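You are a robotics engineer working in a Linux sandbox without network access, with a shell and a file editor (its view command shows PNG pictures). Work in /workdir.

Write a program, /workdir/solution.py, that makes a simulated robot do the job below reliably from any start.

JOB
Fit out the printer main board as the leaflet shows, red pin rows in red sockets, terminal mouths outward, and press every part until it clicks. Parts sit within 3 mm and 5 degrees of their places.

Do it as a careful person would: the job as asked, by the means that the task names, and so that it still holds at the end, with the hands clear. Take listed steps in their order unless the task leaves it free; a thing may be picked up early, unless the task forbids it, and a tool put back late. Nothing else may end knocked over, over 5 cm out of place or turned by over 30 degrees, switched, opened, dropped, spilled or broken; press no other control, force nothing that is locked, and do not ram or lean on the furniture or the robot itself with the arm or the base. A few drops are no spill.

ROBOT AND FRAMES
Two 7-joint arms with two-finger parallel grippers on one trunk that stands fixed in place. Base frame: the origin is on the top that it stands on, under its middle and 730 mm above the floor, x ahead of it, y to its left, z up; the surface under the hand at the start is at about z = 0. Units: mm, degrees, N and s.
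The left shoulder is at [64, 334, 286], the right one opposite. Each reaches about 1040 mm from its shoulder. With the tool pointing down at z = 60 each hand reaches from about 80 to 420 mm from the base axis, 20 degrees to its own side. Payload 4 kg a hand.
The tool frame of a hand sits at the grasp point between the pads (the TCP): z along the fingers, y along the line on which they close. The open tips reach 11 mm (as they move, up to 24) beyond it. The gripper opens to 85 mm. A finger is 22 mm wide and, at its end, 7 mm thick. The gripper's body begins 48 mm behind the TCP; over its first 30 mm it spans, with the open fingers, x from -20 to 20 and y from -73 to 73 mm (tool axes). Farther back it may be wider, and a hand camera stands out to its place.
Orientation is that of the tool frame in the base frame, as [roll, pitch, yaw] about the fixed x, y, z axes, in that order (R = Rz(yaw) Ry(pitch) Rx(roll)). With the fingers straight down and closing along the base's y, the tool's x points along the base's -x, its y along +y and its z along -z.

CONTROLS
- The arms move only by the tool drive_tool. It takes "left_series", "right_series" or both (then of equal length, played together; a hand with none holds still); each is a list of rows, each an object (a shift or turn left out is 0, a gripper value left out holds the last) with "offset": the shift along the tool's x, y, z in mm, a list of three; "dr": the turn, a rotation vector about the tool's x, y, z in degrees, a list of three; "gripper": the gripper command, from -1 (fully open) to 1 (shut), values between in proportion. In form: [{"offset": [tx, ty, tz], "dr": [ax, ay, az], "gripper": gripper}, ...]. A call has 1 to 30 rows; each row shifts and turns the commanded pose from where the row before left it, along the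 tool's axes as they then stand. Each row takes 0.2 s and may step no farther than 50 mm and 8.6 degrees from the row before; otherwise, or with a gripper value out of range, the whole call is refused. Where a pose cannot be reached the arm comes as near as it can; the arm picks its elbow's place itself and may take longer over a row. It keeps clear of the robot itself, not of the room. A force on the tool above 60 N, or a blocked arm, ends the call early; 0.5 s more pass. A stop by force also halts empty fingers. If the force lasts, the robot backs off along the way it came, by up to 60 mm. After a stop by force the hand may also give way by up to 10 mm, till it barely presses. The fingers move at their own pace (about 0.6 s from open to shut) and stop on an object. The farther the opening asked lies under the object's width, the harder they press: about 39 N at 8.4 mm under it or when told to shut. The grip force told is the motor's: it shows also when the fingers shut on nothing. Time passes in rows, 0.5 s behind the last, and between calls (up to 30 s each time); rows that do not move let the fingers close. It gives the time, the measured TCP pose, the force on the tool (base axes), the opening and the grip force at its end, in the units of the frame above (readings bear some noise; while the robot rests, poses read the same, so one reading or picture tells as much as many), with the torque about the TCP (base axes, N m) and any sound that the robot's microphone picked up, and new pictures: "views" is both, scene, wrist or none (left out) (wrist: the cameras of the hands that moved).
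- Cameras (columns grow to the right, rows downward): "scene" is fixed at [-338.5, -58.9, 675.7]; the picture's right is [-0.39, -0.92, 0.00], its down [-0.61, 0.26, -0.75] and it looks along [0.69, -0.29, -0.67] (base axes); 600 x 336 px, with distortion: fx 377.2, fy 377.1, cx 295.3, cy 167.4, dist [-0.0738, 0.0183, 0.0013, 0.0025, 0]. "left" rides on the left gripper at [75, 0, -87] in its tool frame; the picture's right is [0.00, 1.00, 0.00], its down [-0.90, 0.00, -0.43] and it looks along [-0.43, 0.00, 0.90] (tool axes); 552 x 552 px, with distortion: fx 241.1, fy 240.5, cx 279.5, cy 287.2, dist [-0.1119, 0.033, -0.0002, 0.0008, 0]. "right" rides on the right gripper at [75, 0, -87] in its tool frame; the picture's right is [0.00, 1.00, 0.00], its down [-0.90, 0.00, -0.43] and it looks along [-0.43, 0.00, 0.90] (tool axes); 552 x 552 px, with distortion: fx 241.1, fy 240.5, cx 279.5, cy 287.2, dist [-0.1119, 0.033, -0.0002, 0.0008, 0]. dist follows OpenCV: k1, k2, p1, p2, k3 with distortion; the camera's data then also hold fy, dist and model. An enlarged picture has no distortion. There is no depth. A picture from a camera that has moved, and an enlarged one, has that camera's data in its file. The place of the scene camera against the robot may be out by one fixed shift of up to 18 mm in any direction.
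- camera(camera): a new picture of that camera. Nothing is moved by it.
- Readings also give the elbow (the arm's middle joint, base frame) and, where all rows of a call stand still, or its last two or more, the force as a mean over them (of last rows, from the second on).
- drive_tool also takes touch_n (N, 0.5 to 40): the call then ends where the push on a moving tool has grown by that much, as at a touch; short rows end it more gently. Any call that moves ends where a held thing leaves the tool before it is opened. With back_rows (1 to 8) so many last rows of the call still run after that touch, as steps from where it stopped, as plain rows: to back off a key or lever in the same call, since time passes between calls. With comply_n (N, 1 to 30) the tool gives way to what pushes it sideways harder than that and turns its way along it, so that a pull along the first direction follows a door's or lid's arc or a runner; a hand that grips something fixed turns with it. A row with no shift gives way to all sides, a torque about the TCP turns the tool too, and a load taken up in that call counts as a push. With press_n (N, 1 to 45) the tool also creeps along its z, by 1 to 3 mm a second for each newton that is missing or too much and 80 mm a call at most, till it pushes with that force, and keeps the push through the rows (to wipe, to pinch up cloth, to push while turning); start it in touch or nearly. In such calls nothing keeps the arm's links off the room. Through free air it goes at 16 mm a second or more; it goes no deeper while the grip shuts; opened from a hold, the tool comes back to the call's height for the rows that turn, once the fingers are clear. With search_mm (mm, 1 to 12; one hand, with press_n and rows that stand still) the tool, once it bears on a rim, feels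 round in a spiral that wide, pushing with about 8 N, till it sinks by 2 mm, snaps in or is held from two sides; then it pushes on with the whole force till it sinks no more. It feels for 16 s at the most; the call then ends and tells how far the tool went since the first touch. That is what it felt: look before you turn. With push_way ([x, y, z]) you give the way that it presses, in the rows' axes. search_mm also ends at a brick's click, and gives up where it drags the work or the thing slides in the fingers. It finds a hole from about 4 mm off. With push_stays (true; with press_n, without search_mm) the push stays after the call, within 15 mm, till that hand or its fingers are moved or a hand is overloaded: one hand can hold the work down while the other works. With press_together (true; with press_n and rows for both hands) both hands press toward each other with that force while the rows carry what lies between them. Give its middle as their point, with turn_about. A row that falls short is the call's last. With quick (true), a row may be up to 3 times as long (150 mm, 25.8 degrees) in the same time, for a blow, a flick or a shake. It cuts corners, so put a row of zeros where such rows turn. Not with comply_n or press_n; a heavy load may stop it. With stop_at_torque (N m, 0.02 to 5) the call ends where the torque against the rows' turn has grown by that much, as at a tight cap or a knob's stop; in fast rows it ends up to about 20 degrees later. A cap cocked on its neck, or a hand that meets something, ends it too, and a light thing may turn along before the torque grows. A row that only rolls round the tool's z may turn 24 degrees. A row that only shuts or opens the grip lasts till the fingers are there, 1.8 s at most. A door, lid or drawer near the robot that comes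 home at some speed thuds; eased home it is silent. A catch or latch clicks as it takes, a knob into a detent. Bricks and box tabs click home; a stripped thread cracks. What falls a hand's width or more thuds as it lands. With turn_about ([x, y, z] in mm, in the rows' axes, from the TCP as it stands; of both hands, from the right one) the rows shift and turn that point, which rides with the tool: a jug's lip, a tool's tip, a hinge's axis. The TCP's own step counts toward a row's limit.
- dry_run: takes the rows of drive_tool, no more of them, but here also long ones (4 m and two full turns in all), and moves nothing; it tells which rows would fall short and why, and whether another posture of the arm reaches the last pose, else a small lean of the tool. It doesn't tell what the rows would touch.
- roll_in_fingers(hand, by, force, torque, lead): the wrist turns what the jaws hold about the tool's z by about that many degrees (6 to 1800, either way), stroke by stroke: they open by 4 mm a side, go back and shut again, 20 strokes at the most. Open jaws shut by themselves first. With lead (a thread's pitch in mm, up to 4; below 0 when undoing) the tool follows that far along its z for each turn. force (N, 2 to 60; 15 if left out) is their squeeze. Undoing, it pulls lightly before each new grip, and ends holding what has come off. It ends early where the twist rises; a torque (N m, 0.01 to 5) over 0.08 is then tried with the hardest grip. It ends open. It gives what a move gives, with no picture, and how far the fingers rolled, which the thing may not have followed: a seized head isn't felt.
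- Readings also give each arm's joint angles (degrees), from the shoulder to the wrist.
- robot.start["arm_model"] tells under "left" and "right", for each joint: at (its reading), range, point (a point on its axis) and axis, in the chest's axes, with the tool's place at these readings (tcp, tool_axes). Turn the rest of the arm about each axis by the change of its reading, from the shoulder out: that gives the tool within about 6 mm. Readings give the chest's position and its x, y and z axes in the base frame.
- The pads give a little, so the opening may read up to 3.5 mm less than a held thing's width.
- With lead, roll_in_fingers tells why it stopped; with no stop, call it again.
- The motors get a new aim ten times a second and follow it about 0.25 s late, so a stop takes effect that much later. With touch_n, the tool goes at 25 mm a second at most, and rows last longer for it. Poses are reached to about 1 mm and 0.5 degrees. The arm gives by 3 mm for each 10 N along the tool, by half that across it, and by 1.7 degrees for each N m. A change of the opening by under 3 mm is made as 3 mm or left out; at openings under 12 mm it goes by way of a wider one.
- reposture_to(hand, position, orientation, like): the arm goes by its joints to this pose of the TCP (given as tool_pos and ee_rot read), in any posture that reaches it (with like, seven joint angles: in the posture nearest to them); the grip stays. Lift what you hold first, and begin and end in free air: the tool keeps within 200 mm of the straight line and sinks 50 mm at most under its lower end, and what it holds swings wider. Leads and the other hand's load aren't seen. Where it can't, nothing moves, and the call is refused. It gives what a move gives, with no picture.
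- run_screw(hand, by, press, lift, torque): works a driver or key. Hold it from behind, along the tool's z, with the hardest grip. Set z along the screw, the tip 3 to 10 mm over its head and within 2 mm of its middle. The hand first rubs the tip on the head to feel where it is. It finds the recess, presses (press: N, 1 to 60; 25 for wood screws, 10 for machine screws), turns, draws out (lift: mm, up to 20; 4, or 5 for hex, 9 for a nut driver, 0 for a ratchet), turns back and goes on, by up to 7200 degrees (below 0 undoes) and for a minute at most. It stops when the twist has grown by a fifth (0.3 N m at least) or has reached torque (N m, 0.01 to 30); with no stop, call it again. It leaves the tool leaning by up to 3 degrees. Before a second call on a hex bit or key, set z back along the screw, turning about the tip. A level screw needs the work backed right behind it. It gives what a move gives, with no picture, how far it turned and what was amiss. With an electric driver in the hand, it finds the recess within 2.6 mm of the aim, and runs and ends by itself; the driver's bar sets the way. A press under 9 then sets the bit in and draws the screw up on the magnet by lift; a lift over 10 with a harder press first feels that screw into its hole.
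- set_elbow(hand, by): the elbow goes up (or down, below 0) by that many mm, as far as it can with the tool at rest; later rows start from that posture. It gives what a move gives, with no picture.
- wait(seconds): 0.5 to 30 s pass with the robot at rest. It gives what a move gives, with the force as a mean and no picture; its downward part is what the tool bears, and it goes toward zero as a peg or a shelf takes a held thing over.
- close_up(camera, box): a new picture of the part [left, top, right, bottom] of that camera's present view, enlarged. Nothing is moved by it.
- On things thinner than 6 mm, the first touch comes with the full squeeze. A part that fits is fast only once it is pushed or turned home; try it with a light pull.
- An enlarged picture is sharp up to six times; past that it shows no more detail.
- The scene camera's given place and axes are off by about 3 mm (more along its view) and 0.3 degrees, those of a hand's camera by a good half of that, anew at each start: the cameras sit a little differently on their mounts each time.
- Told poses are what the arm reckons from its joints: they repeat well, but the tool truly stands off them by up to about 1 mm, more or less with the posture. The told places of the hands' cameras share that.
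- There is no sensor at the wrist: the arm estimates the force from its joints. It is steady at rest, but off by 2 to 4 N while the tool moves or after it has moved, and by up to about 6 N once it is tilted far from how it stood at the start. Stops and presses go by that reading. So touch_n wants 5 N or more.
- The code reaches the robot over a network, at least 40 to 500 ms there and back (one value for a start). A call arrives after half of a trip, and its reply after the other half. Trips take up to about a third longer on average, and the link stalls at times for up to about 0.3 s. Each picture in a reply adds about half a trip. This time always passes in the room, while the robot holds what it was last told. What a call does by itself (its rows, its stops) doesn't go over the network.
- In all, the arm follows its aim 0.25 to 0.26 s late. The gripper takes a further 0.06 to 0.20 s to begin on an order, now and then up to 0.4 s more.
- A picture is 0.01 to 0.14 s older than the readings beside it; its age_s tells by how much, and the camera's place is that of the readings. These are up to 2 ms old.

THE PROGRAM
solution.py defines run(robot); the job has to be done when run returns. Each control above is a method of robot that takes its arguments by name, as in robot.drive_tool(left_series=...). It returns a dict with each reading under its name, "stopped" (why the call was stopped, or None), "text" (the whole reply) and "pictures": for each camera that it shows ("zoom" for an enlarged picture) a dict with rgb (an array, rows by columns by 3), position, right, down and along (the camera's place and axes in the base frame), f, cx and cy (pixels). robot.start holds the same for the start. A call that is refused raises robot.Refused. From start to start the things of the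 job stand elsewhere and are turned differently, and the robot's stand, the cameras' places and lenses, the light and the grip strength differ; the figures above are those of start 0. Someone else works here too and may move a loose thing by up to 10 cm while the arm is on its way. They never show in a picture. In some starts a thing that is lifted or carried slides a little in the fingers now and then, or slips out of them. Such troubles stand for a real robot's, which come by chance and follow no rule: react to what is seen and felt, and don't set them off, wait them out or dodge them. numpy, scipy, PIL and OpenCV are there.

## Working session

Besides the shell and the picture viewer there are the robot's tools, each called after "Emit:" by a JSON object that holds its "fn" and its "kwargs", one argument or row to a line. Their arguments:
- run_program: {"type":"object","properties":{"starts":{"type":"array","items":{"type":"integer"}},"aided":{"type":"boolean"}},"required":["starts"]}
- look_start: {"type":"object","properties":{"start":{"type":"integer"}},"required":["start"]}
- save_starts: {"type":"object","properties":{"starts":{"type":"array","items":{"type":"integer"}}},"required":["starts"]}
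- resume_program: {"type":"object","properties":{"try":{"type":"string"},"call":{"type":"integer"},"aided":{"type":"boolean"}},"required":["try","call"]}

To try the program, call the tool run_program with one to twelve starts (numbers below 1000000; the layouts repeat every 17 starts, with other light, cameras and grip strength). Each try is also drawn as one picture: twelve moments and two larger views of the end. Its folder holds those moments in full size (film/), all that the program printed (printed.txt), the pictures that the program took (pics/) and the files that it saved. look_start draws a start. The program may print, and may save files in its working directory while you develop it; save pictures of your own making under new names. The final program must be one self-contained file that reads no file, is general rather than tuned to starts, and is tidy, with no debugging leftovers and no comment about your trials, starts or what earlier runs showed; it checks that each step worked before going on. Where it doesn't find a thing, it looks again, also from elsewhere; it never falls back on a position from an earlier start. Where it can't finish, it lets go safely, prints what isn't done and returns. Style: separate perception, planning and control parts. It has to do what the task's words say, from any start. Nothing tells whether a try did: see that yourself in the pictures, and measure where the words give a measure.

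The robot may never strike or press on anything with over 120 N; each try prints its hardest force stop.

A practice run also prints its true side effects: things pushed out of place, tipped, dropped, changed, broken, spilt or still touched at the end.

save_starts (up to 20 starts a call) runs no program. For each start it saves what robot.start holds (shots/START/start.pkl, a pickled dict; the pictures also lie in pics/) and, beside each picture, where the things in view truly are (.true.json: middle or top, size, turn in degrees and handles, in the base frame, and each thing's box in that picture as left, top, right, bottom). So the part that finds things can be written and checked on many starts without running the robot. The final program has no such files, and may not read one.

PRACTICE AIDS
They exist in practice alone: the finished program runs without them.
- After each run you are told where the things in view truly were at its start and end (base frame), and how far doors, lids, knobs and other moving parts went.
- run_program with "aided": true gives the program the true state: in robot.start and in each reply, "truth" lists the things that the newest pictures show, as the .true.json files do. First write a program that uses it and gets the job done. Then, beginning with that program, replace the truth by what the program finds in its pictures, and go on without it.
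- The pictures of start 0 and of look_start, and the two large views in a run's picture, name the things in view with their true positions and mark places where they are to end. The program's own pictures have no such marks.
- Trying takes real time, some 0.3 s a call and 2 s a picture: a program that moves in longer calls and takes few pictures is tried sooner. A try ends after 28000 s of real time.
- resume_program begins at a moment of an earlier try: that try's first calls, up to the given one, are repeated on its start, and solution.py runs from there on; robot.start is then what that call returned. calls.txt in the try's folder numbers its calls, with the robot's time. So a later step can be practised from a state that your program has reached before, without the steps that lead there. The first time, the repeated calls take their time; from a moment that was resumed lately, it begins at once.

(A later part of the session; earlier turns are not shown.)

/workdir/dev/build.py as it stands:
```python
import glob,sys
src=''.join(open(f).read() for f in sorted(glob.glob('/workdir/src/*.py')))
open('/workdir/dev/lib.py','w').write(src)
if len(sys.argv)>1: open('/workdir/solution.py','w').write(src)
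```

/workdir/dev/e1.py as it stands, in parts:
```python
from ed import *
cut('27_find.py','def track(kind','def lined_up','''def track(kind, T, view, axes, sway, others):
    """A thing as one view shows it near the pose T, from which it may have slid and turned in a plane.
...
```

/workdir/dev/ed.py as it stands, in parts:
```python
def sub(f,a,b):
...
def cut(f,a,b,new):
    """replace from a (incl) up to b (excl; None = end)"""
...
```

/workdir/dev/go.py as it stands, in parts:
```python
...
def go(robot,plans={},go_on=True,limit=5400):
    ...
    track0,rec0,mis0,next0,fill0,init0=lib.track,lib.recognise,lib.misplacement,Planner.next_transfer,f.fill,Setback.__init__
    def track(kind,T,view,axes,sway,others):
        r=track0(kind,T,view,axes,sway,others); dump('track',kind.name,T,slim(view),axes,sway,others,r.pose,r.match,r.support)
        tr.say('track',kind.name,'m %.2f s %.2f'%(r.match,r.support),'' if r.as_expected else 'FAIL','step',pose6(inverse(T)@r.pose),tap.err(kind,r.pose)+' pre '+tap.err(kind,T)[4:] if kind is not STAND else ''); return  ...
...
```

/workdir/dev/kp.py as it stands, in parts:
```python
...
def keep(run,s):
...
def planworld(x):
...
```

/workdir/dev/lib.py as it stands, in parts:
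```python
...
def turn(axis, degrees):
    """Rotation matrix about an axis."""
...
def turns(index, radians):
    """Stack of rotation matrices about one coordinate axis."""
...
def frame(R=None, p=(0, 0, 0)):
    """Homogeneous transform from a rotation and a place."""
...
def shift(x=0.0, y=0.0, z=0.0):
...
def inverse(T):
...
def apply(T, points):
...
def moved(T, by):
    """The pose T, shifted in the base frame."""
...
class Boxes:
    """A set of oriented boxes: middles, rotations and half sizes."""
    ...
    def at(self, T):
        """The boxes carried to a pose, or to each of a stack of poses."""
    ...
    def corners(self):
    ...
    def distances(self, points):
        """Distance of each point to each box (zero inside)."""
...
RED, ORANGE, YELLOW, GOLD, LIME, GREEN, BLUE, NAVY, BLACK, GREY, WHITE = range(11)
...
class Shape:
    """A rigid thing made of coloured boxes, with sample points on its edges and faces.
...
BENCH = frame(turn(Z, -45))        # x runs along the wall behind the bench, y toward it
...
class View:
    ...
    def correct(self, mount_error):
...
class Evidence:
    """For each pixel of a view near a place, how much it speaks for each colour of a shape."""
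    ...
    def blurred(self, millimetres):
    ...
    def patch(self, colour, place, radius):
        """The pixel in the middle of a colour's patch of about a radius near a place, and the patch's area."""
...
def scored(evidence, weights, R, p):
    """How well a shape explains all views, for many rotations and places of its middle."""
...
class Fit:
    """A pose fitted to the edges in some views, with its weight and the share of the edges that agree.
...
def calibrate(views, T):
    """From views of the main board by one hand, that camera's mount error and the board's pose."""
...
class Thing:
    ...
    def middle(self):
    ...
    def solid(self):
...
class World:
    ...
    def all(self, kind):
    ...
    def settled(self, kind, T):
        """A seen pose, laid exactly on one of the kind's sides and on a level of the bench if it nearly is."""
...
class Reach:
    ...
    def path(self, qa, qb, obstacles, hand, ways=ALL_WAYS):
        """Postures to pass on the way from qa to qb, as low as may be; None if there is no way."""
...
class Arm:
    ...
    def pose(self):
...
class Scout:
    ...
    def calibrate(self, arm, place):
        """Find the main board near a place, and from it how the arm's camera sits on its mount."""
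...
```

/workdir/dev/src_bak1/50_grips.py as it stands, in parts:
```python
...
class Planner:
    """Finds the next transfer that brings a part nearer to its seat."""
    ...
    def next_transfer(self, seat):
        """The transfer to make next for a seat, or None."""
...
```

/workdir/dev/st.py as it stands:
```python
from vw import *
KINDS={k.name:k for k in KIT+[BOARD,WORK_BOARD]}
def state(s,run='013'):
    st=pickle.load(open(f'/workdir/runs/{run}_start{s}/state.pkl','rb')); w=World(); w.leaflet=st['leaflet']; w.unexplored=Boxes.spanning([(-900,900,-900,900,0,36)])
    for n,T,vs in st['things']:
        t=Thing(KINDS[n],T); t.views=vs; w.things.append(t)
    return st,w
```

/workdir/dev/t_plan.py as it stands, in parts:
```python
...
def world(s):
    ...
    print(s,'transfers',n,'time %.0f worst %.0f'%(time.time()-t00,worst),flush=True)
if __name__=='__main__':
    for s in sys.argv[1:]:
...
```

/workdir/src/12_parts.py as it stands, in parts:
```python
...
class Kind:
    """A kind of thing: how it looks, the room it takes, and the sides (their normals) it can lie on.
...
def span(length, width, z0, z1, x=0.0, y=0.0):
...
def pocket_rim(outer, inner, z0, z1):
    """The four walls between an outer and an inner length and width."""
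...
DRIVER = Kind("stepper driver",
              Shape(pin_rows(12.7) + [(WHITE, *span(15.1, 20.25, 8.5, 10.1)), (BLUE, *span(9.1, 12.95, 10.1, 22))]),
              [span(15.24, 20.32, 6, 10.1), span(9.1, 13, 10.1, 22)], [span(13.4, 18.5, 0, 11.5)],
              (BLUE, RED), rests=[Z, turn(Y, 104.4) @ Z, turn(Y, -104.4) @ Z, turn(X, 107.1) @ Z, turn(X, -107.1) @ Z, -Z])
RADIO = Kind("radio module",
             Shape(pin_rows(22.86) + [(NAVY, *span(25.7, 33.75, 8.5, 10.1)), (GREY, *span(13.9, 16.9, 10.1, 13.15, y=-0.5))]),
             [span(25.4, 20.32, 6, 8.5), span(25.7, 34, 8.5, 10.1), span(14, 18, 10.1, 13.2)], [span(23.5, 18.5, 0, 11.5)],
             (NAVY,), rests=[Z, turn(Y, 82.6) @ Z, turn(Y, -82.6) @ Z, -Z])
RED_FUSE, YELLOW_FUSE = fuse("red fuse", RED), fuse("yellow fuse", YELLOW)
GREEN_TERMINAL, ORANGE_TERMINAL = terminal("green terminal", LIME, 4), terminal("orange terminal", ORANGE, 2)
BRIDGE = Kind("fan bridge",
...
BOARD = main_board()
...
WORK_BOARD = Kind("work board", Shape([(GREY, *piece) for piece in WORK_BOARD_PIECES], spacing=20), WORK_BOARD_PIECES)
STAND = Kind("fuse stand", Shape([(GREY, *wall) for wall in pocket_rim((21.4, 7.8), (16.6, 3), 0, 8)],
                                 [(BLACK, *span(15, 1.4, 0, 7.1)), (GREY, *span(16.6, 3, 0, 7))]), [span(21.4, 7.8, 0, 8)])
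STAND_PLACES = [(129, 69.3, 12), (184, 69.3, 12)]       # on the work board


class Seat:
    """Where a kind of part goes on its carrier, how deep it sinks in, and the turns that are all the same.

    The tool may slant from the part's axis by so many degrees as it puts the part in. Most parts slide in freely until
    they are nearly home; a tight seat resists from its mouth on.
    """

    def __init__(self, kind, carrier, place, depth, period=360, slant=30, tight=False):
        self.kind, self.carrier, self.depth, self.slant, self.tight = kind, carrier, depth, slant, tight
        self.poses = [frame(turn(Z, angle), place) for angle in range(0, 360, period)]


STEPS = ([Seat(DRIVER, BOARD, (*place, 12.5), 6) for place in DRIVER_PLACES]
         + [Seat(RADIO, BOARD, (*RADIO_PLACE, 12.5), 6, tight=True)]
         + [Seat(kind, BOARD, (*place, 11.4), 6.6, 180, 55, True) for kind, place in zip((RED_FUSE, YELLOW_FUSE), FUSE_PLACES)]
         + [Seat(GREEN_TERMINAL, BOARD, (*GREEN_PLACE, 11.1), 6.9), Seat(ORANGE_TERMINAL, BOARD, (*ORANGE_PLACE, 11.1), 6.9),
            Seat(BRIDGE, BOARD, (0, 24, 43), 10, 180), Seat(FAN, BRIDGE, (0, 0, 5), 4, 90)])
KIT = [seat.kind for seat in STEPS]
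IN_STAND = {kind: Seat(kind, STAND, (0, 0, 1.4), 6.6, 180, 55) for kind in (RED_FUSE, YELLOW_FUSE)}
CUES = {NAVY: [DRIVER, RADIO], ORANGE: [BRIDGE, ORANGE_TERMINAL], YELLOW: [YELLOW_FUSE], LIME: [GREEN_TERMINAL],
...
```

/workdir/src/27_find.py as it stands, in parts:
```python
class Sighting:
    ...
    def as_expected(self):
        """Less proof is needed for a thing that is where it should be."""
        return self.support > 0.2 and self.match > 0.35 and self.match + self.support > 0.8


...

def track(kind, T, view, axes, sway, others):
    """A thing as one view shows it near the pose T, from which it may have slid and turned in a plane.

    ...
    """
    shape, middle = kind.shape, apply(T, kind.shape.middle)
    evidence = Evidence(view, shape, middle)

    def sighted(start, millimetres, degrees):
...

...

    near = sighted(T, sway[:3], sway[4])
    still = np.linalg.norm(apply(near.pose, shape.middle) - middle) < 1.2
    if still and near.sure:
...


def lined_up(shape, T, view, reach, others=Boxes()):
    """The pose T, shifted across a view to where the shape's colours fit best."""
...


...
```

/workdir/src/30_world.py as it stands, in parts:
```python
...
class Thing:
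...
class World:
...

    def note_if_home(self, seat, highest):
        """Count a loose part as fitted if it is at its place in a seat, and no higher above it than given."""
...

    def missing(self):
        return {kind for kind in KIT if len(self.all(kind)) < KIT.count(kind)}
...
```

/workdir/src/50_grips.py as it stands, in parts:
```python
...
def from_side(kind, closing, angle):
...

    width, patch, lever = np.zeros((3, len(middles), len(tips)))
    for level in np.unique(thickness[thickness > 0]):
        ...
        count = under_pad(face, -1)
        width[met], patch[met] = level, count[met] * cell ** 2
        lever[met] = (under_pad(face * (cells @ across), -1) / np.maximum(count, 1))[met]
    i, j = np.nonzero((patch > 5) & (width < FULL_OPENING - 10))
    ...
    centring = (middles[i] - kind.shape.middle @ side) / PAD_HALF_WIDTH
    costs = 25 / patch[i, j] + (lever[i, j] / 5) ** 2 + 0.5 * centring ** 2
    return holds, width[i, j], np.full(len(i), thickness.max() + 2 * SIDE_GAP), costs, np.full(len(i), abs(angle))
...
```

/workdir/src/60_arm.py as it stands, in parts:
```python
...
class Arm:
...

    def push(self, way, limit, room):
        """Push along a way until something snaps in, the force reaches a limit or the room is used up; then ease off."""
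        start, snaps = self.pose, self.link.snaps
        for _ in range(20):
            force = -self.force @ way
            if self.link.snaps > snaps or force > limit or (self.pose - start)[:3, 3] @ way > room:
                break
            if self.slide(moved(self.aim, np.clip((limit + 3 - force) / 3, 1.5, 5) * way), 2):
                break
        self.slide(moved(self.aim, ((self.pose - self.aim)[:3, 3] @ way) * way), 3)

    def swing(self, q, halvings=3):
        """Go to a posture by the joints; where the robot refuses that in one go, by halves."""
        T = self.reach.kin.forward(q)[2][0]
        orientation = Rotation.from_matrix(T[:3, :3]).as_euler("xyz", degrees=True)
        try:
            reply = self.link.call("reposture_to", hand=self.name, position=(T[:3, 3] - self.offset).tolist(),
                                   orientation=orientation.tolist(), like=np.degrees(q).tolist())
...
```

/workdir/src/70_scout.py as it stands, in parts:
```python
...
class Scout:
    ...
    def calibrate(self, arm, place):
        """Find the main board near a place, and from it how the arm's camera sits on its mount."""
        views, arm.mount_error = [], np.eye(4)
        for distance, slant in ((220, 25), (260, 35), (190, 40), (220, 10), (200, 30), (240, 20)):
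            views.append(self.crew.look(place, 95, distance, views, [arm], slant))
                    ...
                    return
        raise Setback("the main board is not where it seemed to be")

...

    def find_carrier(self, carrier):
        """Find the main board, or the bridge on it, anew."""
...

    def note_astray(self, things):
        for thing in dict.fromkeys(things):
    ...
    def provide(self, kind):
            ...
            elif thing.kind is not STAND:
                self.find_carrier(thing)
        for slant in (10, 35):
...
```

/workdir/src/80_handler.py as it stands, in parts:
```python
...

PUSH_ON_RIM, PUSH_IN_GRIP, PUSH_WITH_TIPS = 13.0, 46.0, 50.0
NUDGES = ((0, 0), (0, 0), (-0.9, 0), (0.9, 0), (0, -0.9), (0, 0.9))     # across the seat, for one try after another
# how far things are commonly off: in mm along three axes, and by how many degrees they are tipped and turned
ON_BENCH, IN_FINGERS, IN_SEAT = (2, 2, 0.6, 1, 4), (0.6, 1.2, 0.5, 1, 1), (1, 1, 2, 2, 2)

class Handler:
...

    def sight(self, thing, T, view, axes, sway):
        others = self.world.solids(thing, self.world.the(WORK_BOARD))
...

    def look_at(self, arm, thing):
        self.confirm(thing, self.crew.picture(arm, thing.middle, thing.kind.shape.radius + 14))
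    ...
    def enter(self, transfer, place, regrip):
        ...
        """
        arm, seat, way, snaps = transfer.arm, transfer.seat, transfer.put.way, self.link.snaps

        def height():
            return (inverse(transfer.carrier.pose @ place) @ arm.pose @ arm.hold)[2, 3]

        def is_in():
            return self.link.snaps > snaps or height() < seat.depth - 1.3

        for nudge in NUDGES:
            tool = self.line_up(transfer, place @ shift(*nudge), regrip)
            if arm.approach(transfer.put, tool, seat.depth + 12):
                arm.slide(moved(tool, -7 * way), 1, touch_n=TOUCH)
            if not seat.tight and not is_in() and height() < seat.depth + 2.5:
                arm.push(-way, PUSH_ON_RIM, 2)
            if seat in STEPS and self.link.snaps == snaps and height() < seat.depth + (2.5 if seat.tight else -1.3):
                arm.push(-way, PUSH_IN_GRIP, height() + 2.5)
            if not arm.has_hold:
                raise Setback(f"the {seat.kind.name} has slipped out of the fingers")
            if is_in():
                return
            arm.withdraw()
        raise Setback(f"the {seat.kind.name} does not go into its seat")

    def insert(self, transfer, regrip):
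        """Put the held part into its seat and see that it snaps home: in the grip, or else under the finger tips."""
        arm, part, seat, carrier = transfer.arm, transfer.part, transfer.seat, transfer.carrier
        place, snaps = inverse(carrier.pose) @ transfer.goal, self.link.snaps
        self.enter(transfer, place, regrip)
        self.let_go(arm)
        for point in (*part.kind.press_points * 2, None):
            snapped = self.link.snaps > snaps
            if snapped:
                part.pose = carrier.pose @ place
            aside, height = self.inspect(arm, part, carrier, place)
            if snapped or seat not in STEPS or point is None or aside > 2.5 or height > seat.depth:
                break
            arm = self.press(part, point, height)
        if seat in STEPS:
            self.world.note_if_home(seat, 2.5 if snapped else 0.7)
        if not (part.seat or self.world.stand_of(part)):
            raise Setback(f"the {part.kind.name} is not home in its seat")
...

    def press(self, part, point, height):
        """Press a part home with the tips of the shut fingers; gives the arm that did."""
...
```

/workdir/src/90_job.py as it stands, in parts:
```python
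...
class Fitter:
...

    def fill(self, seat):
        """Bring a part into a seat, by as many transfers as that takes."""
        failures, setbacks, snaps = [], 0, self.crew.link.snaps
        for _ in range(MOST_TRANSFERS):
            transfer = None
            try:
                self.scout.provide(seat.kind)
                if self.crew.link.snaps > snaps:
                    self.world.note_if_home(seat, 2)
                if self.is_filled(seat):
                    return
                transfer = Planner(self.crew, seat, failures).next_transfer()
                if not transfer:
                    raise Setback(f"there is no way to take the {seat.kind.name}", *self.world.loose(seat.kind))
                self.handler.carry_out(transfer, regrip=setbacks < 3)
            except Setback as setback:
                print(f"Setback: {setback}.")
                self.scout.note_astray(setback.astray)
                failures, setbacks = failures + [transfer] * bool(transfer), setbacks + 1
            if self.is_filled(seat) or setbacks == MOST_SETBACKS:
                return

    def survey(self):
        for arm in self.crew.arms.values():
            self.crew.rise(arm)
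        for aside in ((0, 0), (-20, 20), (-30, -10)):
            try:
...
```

View /workdir/dev/o.png

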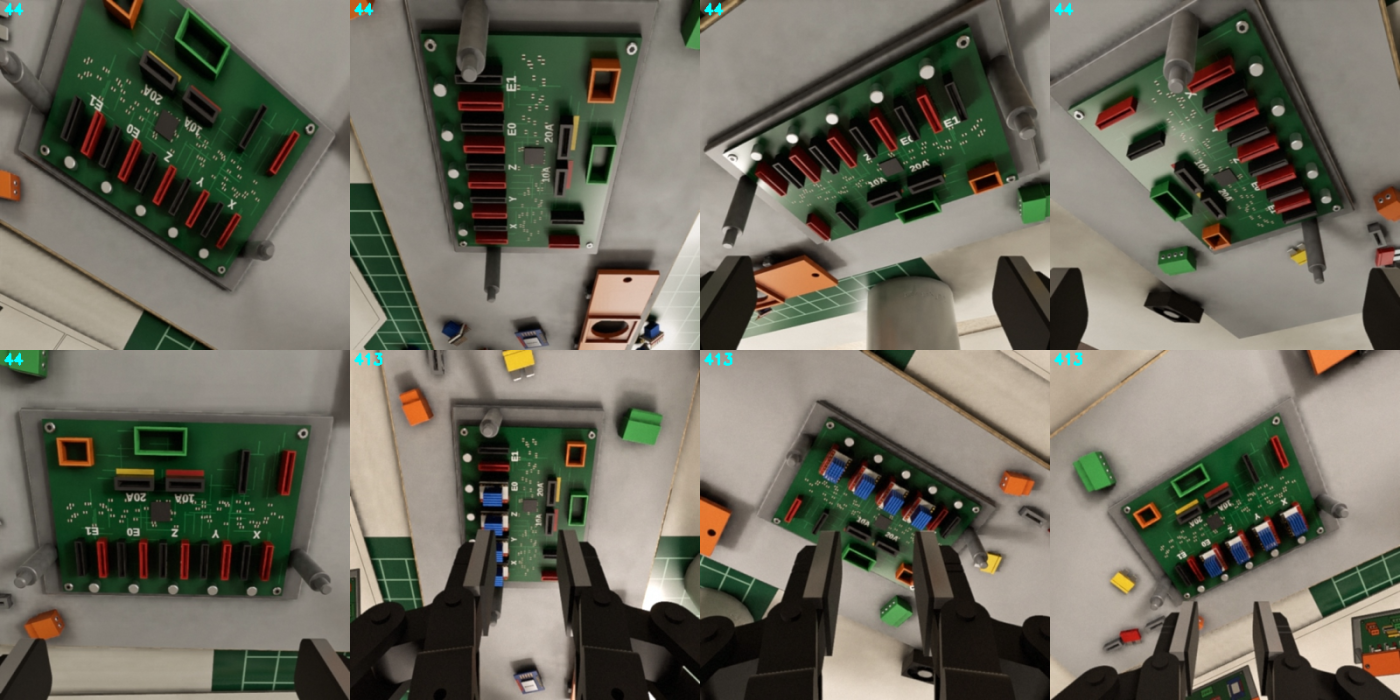

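```bash
cd /workdir; export OMP_NUM_THREADS=1; cat dev/ed.py; cat > dev/t26.py <<'E'
from kp import *
import copy
for s in (4,0,1,3,5,6,13,16):
    K=keep('020',s); recs=[x for x in K if x[1]=='rec' and x[2]=='main board' and x[0]<60]
    plan=[x for x in K if x[1]=='plan'][0]; w,_=planworld(plan); B=w.the(BOARD).pose
    first=recs[0]; e,f=calibrate(first[4],first[5]); L=w.settled(BOARD,f.pose); print(s,'left',len(recs),(e[:3,3]).round(1),'%.2f'%f.support,f.pose[:3,3].round(1))
    x=recs[-1]
    for T in (x[5],L):
        vs=[copy.copy(v) for v in x[4]]
        for v in vs: v.correct(np.eye(4))
        e,f=calibrate(vs,T); print('   right',len(vs),e[:3,3].round(1),Rotation.from_matrix(e[:3,:3]).as_rotvec(degrees=True).round(2),'%.2f'%f.support,f.pose[:3,3].round(1))
E
python3 dev/t26.py
```

```text
def sub(f,a,b):
    f='/workdir/src/'+f; s=open(f).read(); assert s.count(a)==1,(f,a[:60],s.count(a)); open(f,'w').write(s.replace(a,b))
def cut(f,a,b,new):
    """replace from a (incl) up to b (excl; None = end)"""
    f='/workdir/src/'+f; s=open(f).read(); assert s.count(a)==1,(f,a[:60],s.count(a)); i=s.index(a); j=len(s) if b is None else s.index(b,i+1)
    open(f,'w').write(s[:i]+new+s[j:])Traceback (most recent call last):
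  File "/workdir/dev/t26.py", line 6, in <module>
    first=recs[0]; e,f=calibrate(first[4],first[5]); L=w.settled(BOARD,f.pose); print(s,'left',len(recs),(e[:3,3]).round(1),'%.2f'%f.support,f.pose[:3,3].round(1))
                       ~~~~~~~~~^^^^^^^^^^^^^^^^^^^
  File "/workdir/dev/lib.py", line 972, in calibrate
    fits = [Fit(shape, lined_up(shape, T, view, reach), [view], (3, 2, 1, 0.6, 0.4),
                       ~~~~~~~~^^^^^^^^^^^^^^^^^^^^^^^
  File "/workdir/dev/lib.py", line 960, in lined_up
    middle = apply(T, shape.middle)
  File "/workdir/dev/lib.py", line 56, in apply
    return np.asarray(points, float) @ T[:3, :3].T + T[:3, 3]
                                       ^^^^^^^^^^^
AttributeError: 'Boxes' object has no attribute 'T'
```

```bash
cd /workdir; export OMP_NUM_THREADS=1; sed -i 's/first\[5\]/first[6]/; s/(x\[5\],L)/(x[6],L)/' dev/t26.py; python3 dev/t26.py
```

```text
4 left 3 [-0.5 -0.6 -0.1] 0.38 [ 257.5 -238.5   12.5]
   right 5 [ 0.1  2.3 -0.8] [-0.01  0.08 -0.1 ] 0.39 [ 256.6 -239.9   13.4]
   right 5 [ 0.1  2.3 -0.8] [-0.01  0.08 -0.1 ] 0.39 [ 256.6 -239.9   13.4]
0 left 2 [-0.3  0.4 -0.2] 0.54 [ 263.1 -247.9   12.1]
   right 4 [-1.5  0.1  2.2] [-0.05  0.02  0.06] 0.51 [ 263.5 -248.    10.4]
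   right 4 [-1.5  0.1  2.2] [-0.05  0.02  0.06] 0.51 [ 263.5 -248.    10.4]
1 left 2 [-2.7  0.6 -3.7] 0.43 [ 261.9 -248.4   11.5]
   right 4 [0.8 0.9 0.6] [ 0.03  0.26 -0.05] 0.41 [ 262.7 -248.2   12.7]
   right 4 [0.8 1.  0.6] [ 0.03  0.25 -0.05] 0.41 [ 262.7 -248.2   12.7]
3 left 2 [-0.8  0.9  0.4] 0.49 [ 264.1 -249.7   12.3]
   right 4 [ 0.2  1.2 -0. ] [-0.   -0.09 -0.19] 0.49 [ 263.7 -249.2   12.5]
   right 4 [ 0.2  1.2 -0. ] [-0.   -0.09 -0.18] 0.49 [ 263.7 -249.2   12.5]
5 left 2 [1.6 1.5 2. ] 0.47 [ 264.5 -248.2   12.8]
   right 4 [ 0.2  1.8 -1.3] [-0.1   0.11  0.16] 0.44 [ 263.3 -249.    13.8]
   right 4 [ 0.2  1.8 -1.3] [-0.1   0.11  0.16] 0.44 [ 263.3 -249.    13.8]
6 left 2 [-0.7  0.2  2.3] 0.50 [ 262.7 -249.9   12.6]
   right 4 [-1.5  1.1 -0.6] [ 0.11 -0.06  0.13] 0.49 [ 262.1 -249.    13.8]
   right 4 [-1.5  1.1 -0.6] [ 0.11 -0.06  0.13] 0.49 [ 262.1 -249.    13.8]
13 left 2 [-0.5  0.9  0.3] 0.45 [ 237.  -447.7    7.4]
   right 4 [-0.2  0.9 -1.7] [-0.09  0.02 -0.11] 0.55 [ 237.3 -448.1    6.4]
   right 4 [-0.2  0.9 -1.7] [-0.09  0.02 -0.11] 0.55 [ 237.3 -448.1    6.4]
16 left 2 [ 0.6 -1.6 -0.6] 0.54 [ 205.6 -419.     7.6]
   right 4 [ 0.1 -0.8 -0.8] [-0.06  0.11  0.16] 0.45 [ 206.1 -418.9    6.4]
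   right 4 [ 0.3 -0.9 -0.8] [-0.08  0.08  0.14] 0.45 [ 206.1 -418.9    6.4]
```

```bash
cd /workdir; cp -r src dev/src_bak4; cat > dev/e3.py <<'E'
import sys; sys.path.insert(0,'/workdir/dev')
from ed import *
# acceptance
sub('27_find.py',"return self.support > 0.2 and self.match > 0.35 and self.match + self.support > 0.8","return self.support > 0.18 and self.match > 0.2 and self.match + self.support > 0.68")
# track with given steps
cut('27_find.py','def track(kind, T, view, axes, sway, others):','    shape, middle = kind.shape, apply(T, kind.shape.middle)\n    evidence = Evidence(view, shape, middle)\n','''def track(kind, T, view, axes, sway, others, steps=None):
    """A thing as one view shows it near the pose T, from which it may have slid and turned in a plane.

    The plane's normal is the last of the axes. The sway is how far the thing is commonly off along each of them, by
    how many degrees it tips out of the plane, and by how many it turns in it. The more it is to have moved, the
    more proof that takes. A thing that cannot slide about is looked for only at some steps along the axes.
    """
''')
sub('27_find.py',"    near = sighted(T, sway[:3], sway[4])\n","""    if steps is not None:
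        return max((sighted(moved(T, axes @ step), sway[:3], sway[4]) for step in steps),
                   key=lambda sighting: sighting.support * sighting.match)
    near = sighted(T, sway[:3], sway[4])
""")
sub('27_find.py','def lined_up(shape, T, view, reach, others=Boxes()):','''def find_shifted(kind, T, views, riders):
    """A large flat thing, with some boxes that ride on it, which has slid and turned a little from the pose T."""
    shape, grid = kind.shape, np.array(list(itertools.product(np.linspace(-1, 1, 13), repeat=3)))
    evidence = [Evidence(view, shape, apply(T, shape.middle)) for view in views]
    for reach, degrees in ((36, 24), (7, 5)):
        R, places = turns(2, np.radians(degrees * grid[:, 2])) @ T[:3, :3], apply(T, shape.middle) + reach * grid * (1, 1, 0)
        i = np.argmax(scored(evidence, [e.blurred(reach / 7) for e in evidence], R, places))
        T = frame(R[i], places[i] - R[i] @ shape.middle)
    return Sighting(kind, Fit(shape, T, views, (3, 2, 1, 0.6, 0.4), riders.at(T)), evidence, riders.at(T))


def lined_up(shape, T, view, reach, others=Boxes()):''')
# scout
cut('70_scout.py','        views, arm.mount_error = [], np.eye(4)\n','        raise Setback("the main board is not where it seemed to be")','''        views, board, arm.mount_error = [], self.world.the(BOARD), np.eye(4)
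        for distance, slant in ((220, 25), (260, 35), (190, 40), (220, 10), (200, 30), (240, 20)):
            views.append(self.crew.look(place, 95, distance, views, [arm], slant))
            if len(views) >= 4:
                error, fit = calibrate(views, (board or recognise(BOARD, views, place)).pose)
                if fit.support > 0.28:
                    arm.mount_error = error
                    self.world.put(board or Thing(BOARD, fit.pose), self.world.settled(BOARD, fit.pose))
                    return
''')
cut('70_scout.py','    def find_carrier(self, carrier):','    def note_astray','''    def find_board(self):
        """Find the main board anew, with all that is fitted on it."""
        board, views = self.world.the(BOARD), []
        for distance in (230, 270, 210):
            views.append(self.crew.look(board.middle, 130, distance, views))
        riders = sum((thing.solid for thing in self.world.things if thing.seat), Boxes())
        seen = find_shifted(BOARD, board.pose, views, riders.at(inverse(board.pose)))
        if not seen.as_expected:
            seen = recognise(BOARD, views, board.middle)
        if not seen.as_expected:
            raise Setback("the main board does not show", board)
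        self.world.put(board, self.world.settled(BOARD, seen.pose))

''')
sub('70_scout.py',"                self.find_carrier(thing)","                self.find_board()")
# stand
cut('12_parts.py','STAND = Kind("fuse stand"','STAND_PLACES','''STAND = Kind("fuse stand", Shape([(GREY, *wall) for wall in pocket_rim((21.6, 7.8), (16.4, 3.1), 0, 7)], [(GREY, *span(16.4, 3.1, 0, 5))]),
             [span(21.6, 7.8, 0, 7)])
''')
sub('12_parts.py',"Seat(kind, STAND, (0, 0, 1.4), 6.6, 180, 55)","Seat(kind, STAND, (0, 0, 0.4), 6.6, 180, 55)")
cut('12_parts.py','class Seat:','KIT = [','''class Seat:
    """Where a kind of part goes on its carrier, how deep it sinks in, and the turns that are all the same.

    The tool may slant from the part's axis by so many degrees as it puts the part in. A part that meets the seat's
    mouth sinks in under a push of so many newtons.
    """

    def __init__(self, kind, carrier, place, depth, period=360, slant=30, entry=13):
        self.kind, self.carrier, self.depth, self.slant, self.entry = kind, carrier, depth, slant, entry
        self.poses = [frame(turn(Z, angle), place) for angle in range(0, 360, period)]


STEPS = ([Seat(DRIVER, BOARD, (*place, 12.5), 6) for place in DRIVER_PLACES]
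         + [Seat(RADIO, BOARD, (*RADIO_PLACE, 12.5), 6, entry=42)]
         + [Seat(kind, BOARD, (*place, 11.4), 6.6, 180, 55, 29) for kind, place in zip((RED_FUSE, YELLOW_FUSE), FUSE_PLACES)]
         + [Seat(GREEN_TERMINAL, BOARD, (*GREEN_PLACE, 11.1), 6.9), Seat(ORANGE_TERMINAL, BOARD, (*ORANGE_PLACE, 11.1), 6.9),
            Seat(BRIDGE, BOARD, (0, 24, 43), 10, 180), Seat(FAN, BRIDGE, (0, 0, 5), 4, 90)])
''')
# world
cut('30_world.py','    def note_if_home(self, seat, highest):','    def missing(self):','''    def standing_in(self, seat, highest):
        """A loose part that is at its place in a seat and no higher above it than given, with its pose on the carrier."""
        for part, place in itertools.product(self.loose(seat.kind), seat.poses):
            aside, height = misplacement(seat.kind, inverse(self.the(seat.carrier).pose @ place) @ part.pose)
            if aside < 2.5 and -2.5 < height < highest:
                return part, place
        return None

    def note_home(self, seat, part, place):
        part.pose, part.seat = self.the(seat.carrier).pose @ place, seat

''')
# grips
sub('50_grips.py',"    width, patch, lever = np.zeros((3, len(middles), len(tips)))","    width, patch, deep, lever = np.zeros((4, len(middles), len(tips)))")
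sub('50_grips.py',"        width[met], patch[met] = level, count[met] * cell ** 2\n","        width[met], patch[met], deep[met] = level, count[met] * cell ** 2, under_pad(face, -3)[met] * cell ** 2\n")
sub('50_grips.py',"costs = 25 / patch[i, j] +","costs = 45 / (patch + deep)[i, j] +")
# arm
cut('60_arm.py','    def push(self, way, limit, room):','    def swing(','''    def push(self, way, limit, room):
        """Push along a way until something snaps in or slips, the force reaches a limit or the room is used up.

        The arm bends aside under load, which the aim makes up for. It eases off in the end.
        """
        start, calm, snaps, opening = self.pose, self.force, self.link.snaps, self.opening
        across = np.eye(3) - np.outer(way, way)
        for _ in range(20):
            force, gone = -self.force @ way, (self.pose - start)[:3, 3]
            slipped = np.linalg.norm(across @ gone) > 3 or abs(self.opening - opening) > 1.5
            if self.link.snaps > snaps or slipped or force > limit or gone @ way > room:
                break
            if self.slide(moved(self.aim, np.clip((limit + 3 - force) / 3, 1.5, 5) * way + 0.25 * across @ (self.force - calm)), 2):
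                break
        self.slide(frame(self.aim[:3, :3], self.pose[:3, 3]), 3)

''')
# handler
sub('80_handler.py',"PUSH_ON_RIM, PUSH_IN_GRIP, PUSH_WITH_TIPS = 13.0, 46.0, 50.0\nNUDGES = ((0, 0), (0, 0), (-0.9, 0), (0.9, 0), (0, -0.9), (0, 0.9))     # across the seat, for one try after another",
"PUSH_IN_GRIP, PUSH_WITH_TIPS = 46.0, 50.0\nNUDGES = ((0, 0), (0, 0), (-0.9, 0), (0.9, 0), (0, -0.9), (0, 0.9))     # across the seat, for one try after another")
sub('80_handler.py',"ON_BENCH, IN_FINGERS, IN_SEAT = (2, 2, 0.6, 1, 4), (0.6, 1.2, 0.5, 1, 1), (1, 1, 2, 2, 2)","ON_BENCH, IN_FINGERS = (2, 2, 0.6, 1, 4), (0.6, 1.2, 0.5, 1, 1)\nIN_SEAT, IN_STAND_SLOT, FIXED = (0.3, 0.3, 5, 2, 1), (1, 1, 0.2, 1, 1), (3, 3, 0.2, 0.05, 1)")
cut('80_handler.py','    def sight(self, thing, T, view, axes, sway):','    def look_at(','''    def sight(self, thing, T, view, axes, sway, steps=None):
        others = self.world.solids(thing, self.world.the(WORK_BOARD))
        others = others[others.distances(apply(T, thing.kind.shape.middle))[0] < thing.kind.shape.radius + 60]
        return track(thing.kind, T, view, axes, sway, others, steps)

    def confirm(self, thing, view):
        """Refresh the pose of a thing that lies still."""
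        sway, steps = ON_BENCH, None
        if thing.kind is STAND or self.world.stand_of(thing):
            sway, steps = FIXED if thing.kind is STAND else IN_STAND_SLOT, list(itertools.product((-2.5, 0, 2.5), (-2.5, 0, 2.5), [0]))
        seen = self.sight(thing, thing.pose, view, np.eye(3), sway, steps)
        if not seen.as_expected:
            raise Setback(f"the {thing.kind.name} is not where it was", thing)
        self.world.put(thing, seen.pose)

''')
cut('80_handler.py','        arm, seat, way, snaps = transfer.arm, transfer.seat, transfer.put.way, self.link.snaps\n','    def press(self','''        arm, seat, way, snaps = transfer.arm, transfer.seat, transfer.put.way, self.link.snaps

        def height():
            return (inverse(transfer.carrier.pose @ place) @ arm.pose @ arm.hold)[2, 3]

        def is_in():
            return self.link.snaps > snaps or height() < seat.depth - 2.3

        for tries, nudge in enumerate(NUDGES):
            tool = self.line_up(transfer, place @ shift(*nudge), regrip)
            if arm.approach(transfer.put, tool, seat.depth + 12):
                arm.slide(moved(tool, -7 * way), 1, touch_n=TOUCH)
            if not is_in() and height() < seat.depth + 2.5:
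                arm.push(-way, min(seat.entry + 3 * tries, PUSH_IN_GRIP), 3)
            if seat in STEPS and self.link.snaps == snaps and is_in() and arm.has_hold:
                arm.push(-way, PUSH_IN_GRIP, height() + 2.5)
            if not arm.has_hold:
                raise Setback(f"the {seat.kind.name} has slipped out of the fingers")
            if is_in():
                return
            arm.withdraw()
        raise Setback(f"the {seat.kind.name} does not go into its seat")

    def insert(self, transfer, regrip):
        """Put the held part into its seat or a stand, and see that it is all the way in."""
        arm, part, carrier = transfer.arm, transfer.part, transfer.carrier
        place, snaps = inverse(carrier.pose) @ transfer.goal, self.link.snaps
        self.enter(transfer, place, regrip)
        self.let_go(arm)
        if transfer.seat in STEPS:
            self.drive_home(transfer.seat, part, place, snaps, arm)
        elif self.inspect(arm, part, carrier, place) < 3:
            part.pose = carrier.pose @ place
        else:
            raise Setback(f"the {part.kind.name} is not down in its stand")

    def drive_home(self, seat, part, place, snaps, arm=None):
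        """See that a part which stands in its seat has snapped home, or else press it with the finger tips.

        An arm that has just let go of it can see it from where it is.
        """
        carrier, points = self.world.the(seat.carrier), part.kind.press_points * 2
        arm = arm or self.press(part, points[0], seat.depth)
        for point in (*points, None):
            height = self.inspect(arm, part, carrier, place)
            if height < (3 if self.link.snaps > snaps else 1 if point is None else -np.inf):
                return self.world.note_home(seat, part, place)
            if point is None or height > seat.depth + 2:
                raise Setback(f"the {part.kind.name} is not home in its seat", part)
            arm = self.press(part, point, height)

    def inspect(self, arm, part, carrier, place):
        """How far above home a part is that stands free in its seat."""
        view = self.picture_at_seat(arm, apply(carrier.pose @ place, part.kind.shape.middle), part, carrier)
        self.confirm(carrier, view)
        home = carrier.pose @ place
        seen = self.sight(part, home, view, home[:3, :3], IN_SEAT, [height * Z for height in (0, 2.5, 5)])
        if not seen.as_expected:
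            raise Setback(f"the {part.kind.name} did not stay in its seat", part)
        part.pose = seen.pose
        return (inverse(home) @ part.pose)[2, 3]

''')
cut('90_job.py','    def fill(self, seat):','    def survey(','''    def fill(self, seat):
        """Bring a part into a seat, by as many transfers as that takes."""
        failures, setbacks, presses, snaps = [], 0, 0, self.crew.link.snaps
        for _ in range(MOST_TRANSFERS):
            transfer = None
            try:
                self.scout.provide(seat.kind)
                home, begun = (self.world.standing_in(seat, highest) for highest in (2.5, seat.depth))
                if home and self.crew.link.snaps > snaps:
                    self.world.note_home(seat, *home)
                elif begun and presses < 2:
                    presses += 1
                    self.handler.drive_home(seat, *begun, snaps)
                else:
                    transfer = Planner(self.crew, seat, failures).next_transfer()
                    if not transfer:
                        raise Setback(f"there is no way to take the {seat.kind.name}", *self.world.loose(seat.kind))
                    self.handler.carry_out(transfer, regrip=setbacks < 3)
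            except Setback as setback:
                print(f"Setback: {setback}.")
                self.scout.note_astray(setback.astray)
                failures, setbacks = failures + [transfer] * bool(transfer), setbacks + 1
            if self.is_filled(seat) or setbacks == MOST_SETBACKS:
                return

''')
E
python3 dev/e3.py && python3 dev/build.py && grep -n "misplacement\|note_if_home\|\.tight" src/*.py; python3 - <<'E'
s=open('/workdir/dev/go.py').read()
s=s.replace("def track(kind,T,view,axes,sway,others):","def track(kind,T,view,axes,sway,others,steps=None):").replace("r=track0(kind,T,view,axes,sway,others);","r=track0(kind,T,view,axes,sway,others,steps);")
open('/workdir/dev/go.py','w').write(s)
E
```

```text
src/30_world.py:57:            aside, height = misplacement(seat.kind, inverse(self.the(seat.carrier).pose @ place) @ part.pose)
src/30_world.py:112:def misplacement(kind, T):
```

```bash
cd /workdir; export OMP_NUM_THREADS=1; cat > dev/e4.py <<'E'
import sys; sys.path.insert(0,'/workdir/dev')
from ed import *
sub('12_parts.py',"6, entry=42)]","6, entry=46)]")
cut('80_handler.py','        def is_in():','            if not arm.has_hold:\n                raise Setback(f"the {seat.kind.name} has slipped','''        def is_in():
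            return self.link.snaps > snaps or height() < max(0.62 * seat.depth, min(touched, seat.depth) - 1.5)

        for tries, nudge in enumerate(NUDGES):
            tool = self.line_up(transfer, place @ shift(*nudge), regrip)
            if arm.approach(transfer.put, tool, seat.depth + 12):
                arm.slide(moved(tool, -7 * way), 1, touch_n=TOUCH)
            touched = height()
            if not is_in() and touched < seat.depth + 2.5:
                arm.push(-way, min(seat.entry + 3 * tries, PUSH_IN_GRIP), 3)
            if seat in STEPS and self.link.snaps == snaps and is_in() and arm.has_hold:
                arm.push(-way, PUSH_IN_GRIP, height() + 2.5)
''')
sub('80_handler.py',"            if height < (3 if self.link.snaps > snaps else 1 if point is None else -np.inf):","            if abs(height) < (3 if self.link.snaps > snaps else 1 if point is None else 0):")
sub('80_handler.py',"            if point is None or height > seat.depth + 2:","            if point is None or not -3 < height < seat.depth + 2:")
E
python3 dev/e4.py && python3 dev/build.py; cat > dev/top.py <<'E'
from t_plan import *
def top(w,centre,r=110,size=500,extra=None):
    im=np.full((size,size,3),235,np.uint8); k=size/2/r
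    def px(p): q=apply(inverse(BENCH),p); return np.stack([(q[...,0]-centre[0])*k+size/2,size/2-(q[...,1]-centre[1])*k],-1)
    def draw(B,col,fill=True):
        for i in range(len(B)):
            h=cv2.convexHull(px(B[i:i+1].corners()).astype(np.float32)).astype(np.int32)
            cv2.fillPoly(im,[h],col) if fill else cv2.polylines(im,[h],True,col,1)
    draw(w.the(WORK_BOARD).solid[:1],(200,200,200)); draw(w.the(WORK_BOARD).solid[1:],(120,120,120)); draw(w.leaflet[:1],(255,200,200),False)
    low=w.leaflet[:1].corners(); low=low[low[:,2]<60]; cv2.polylines(im,[cv2.convexHull(px(low).astype(np.float32)).astype(np.int32)],True,(255,0,0),1)
    C={RED:(0,0,220),YELLOW:(0,210,230),LIME:(60,200,60),GREEN:(40,100,20),ORANGE:(0,120,255),BLUE:(255,100,0),NAVY:(120,30,0),BLACK:(20,20,20),GREY:(130,130,130),WHITE:(255,255,255),GOLD:(0,170,200)}
    for t in w.things:
        if t.kind is WORK_BOARD: continue
        B=t.kind.shape.boxes.at(t.pose)
        for i in np.argsort([B[i:i+1].corners()[:,2].max() for i in range(len(B))]): draw(B[i:i+1],C[t.kind.shape.colours[i]])
    if extra is not None: draw(extra,(200,0,200),False)
    for g in range(-300,900,50):
        cv2.putText(im,str(g),(int((g-centre[0])*k+size/2),size-4),0,0.4,(0,0,0)); cv2.putText(im,str(g),(2,int(size/2-(g-centre[1])*k)),0,0.4,(0,0,0))
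    return im
if __name__=='__main__':
    ims=[]
    for s,kind,i in ((2,YELLOW_FUSE,0),(11,YELLOW_FUSE,0),(11,RED_FUSE,0),(15,RED_FUSE,0),(9,DRIVER,None),(4,RED_FUSE,0)):
        w=world(s); p=w.all(kind)[i] if i is not None else max(w.all(kind),key=lambda t:apply(inverse(BENCH),t.middle)[1])
        im=top(w,apply(inverse(BENCH),p.middle),90,460); cv2.putText(im,'%s %s z%.0f'%(s,kind.name,p.middle[2]),(40,16),0,0.6,(0,0,0),2); ims.append(im)
    cv2.imwrite('/workdir/dev/o.png',np.vstack([np.hstack(ims[:3]),np.hstack(ims[3:])]))
E
python3 dev/top.py && echo ok
```

```text
ok
```

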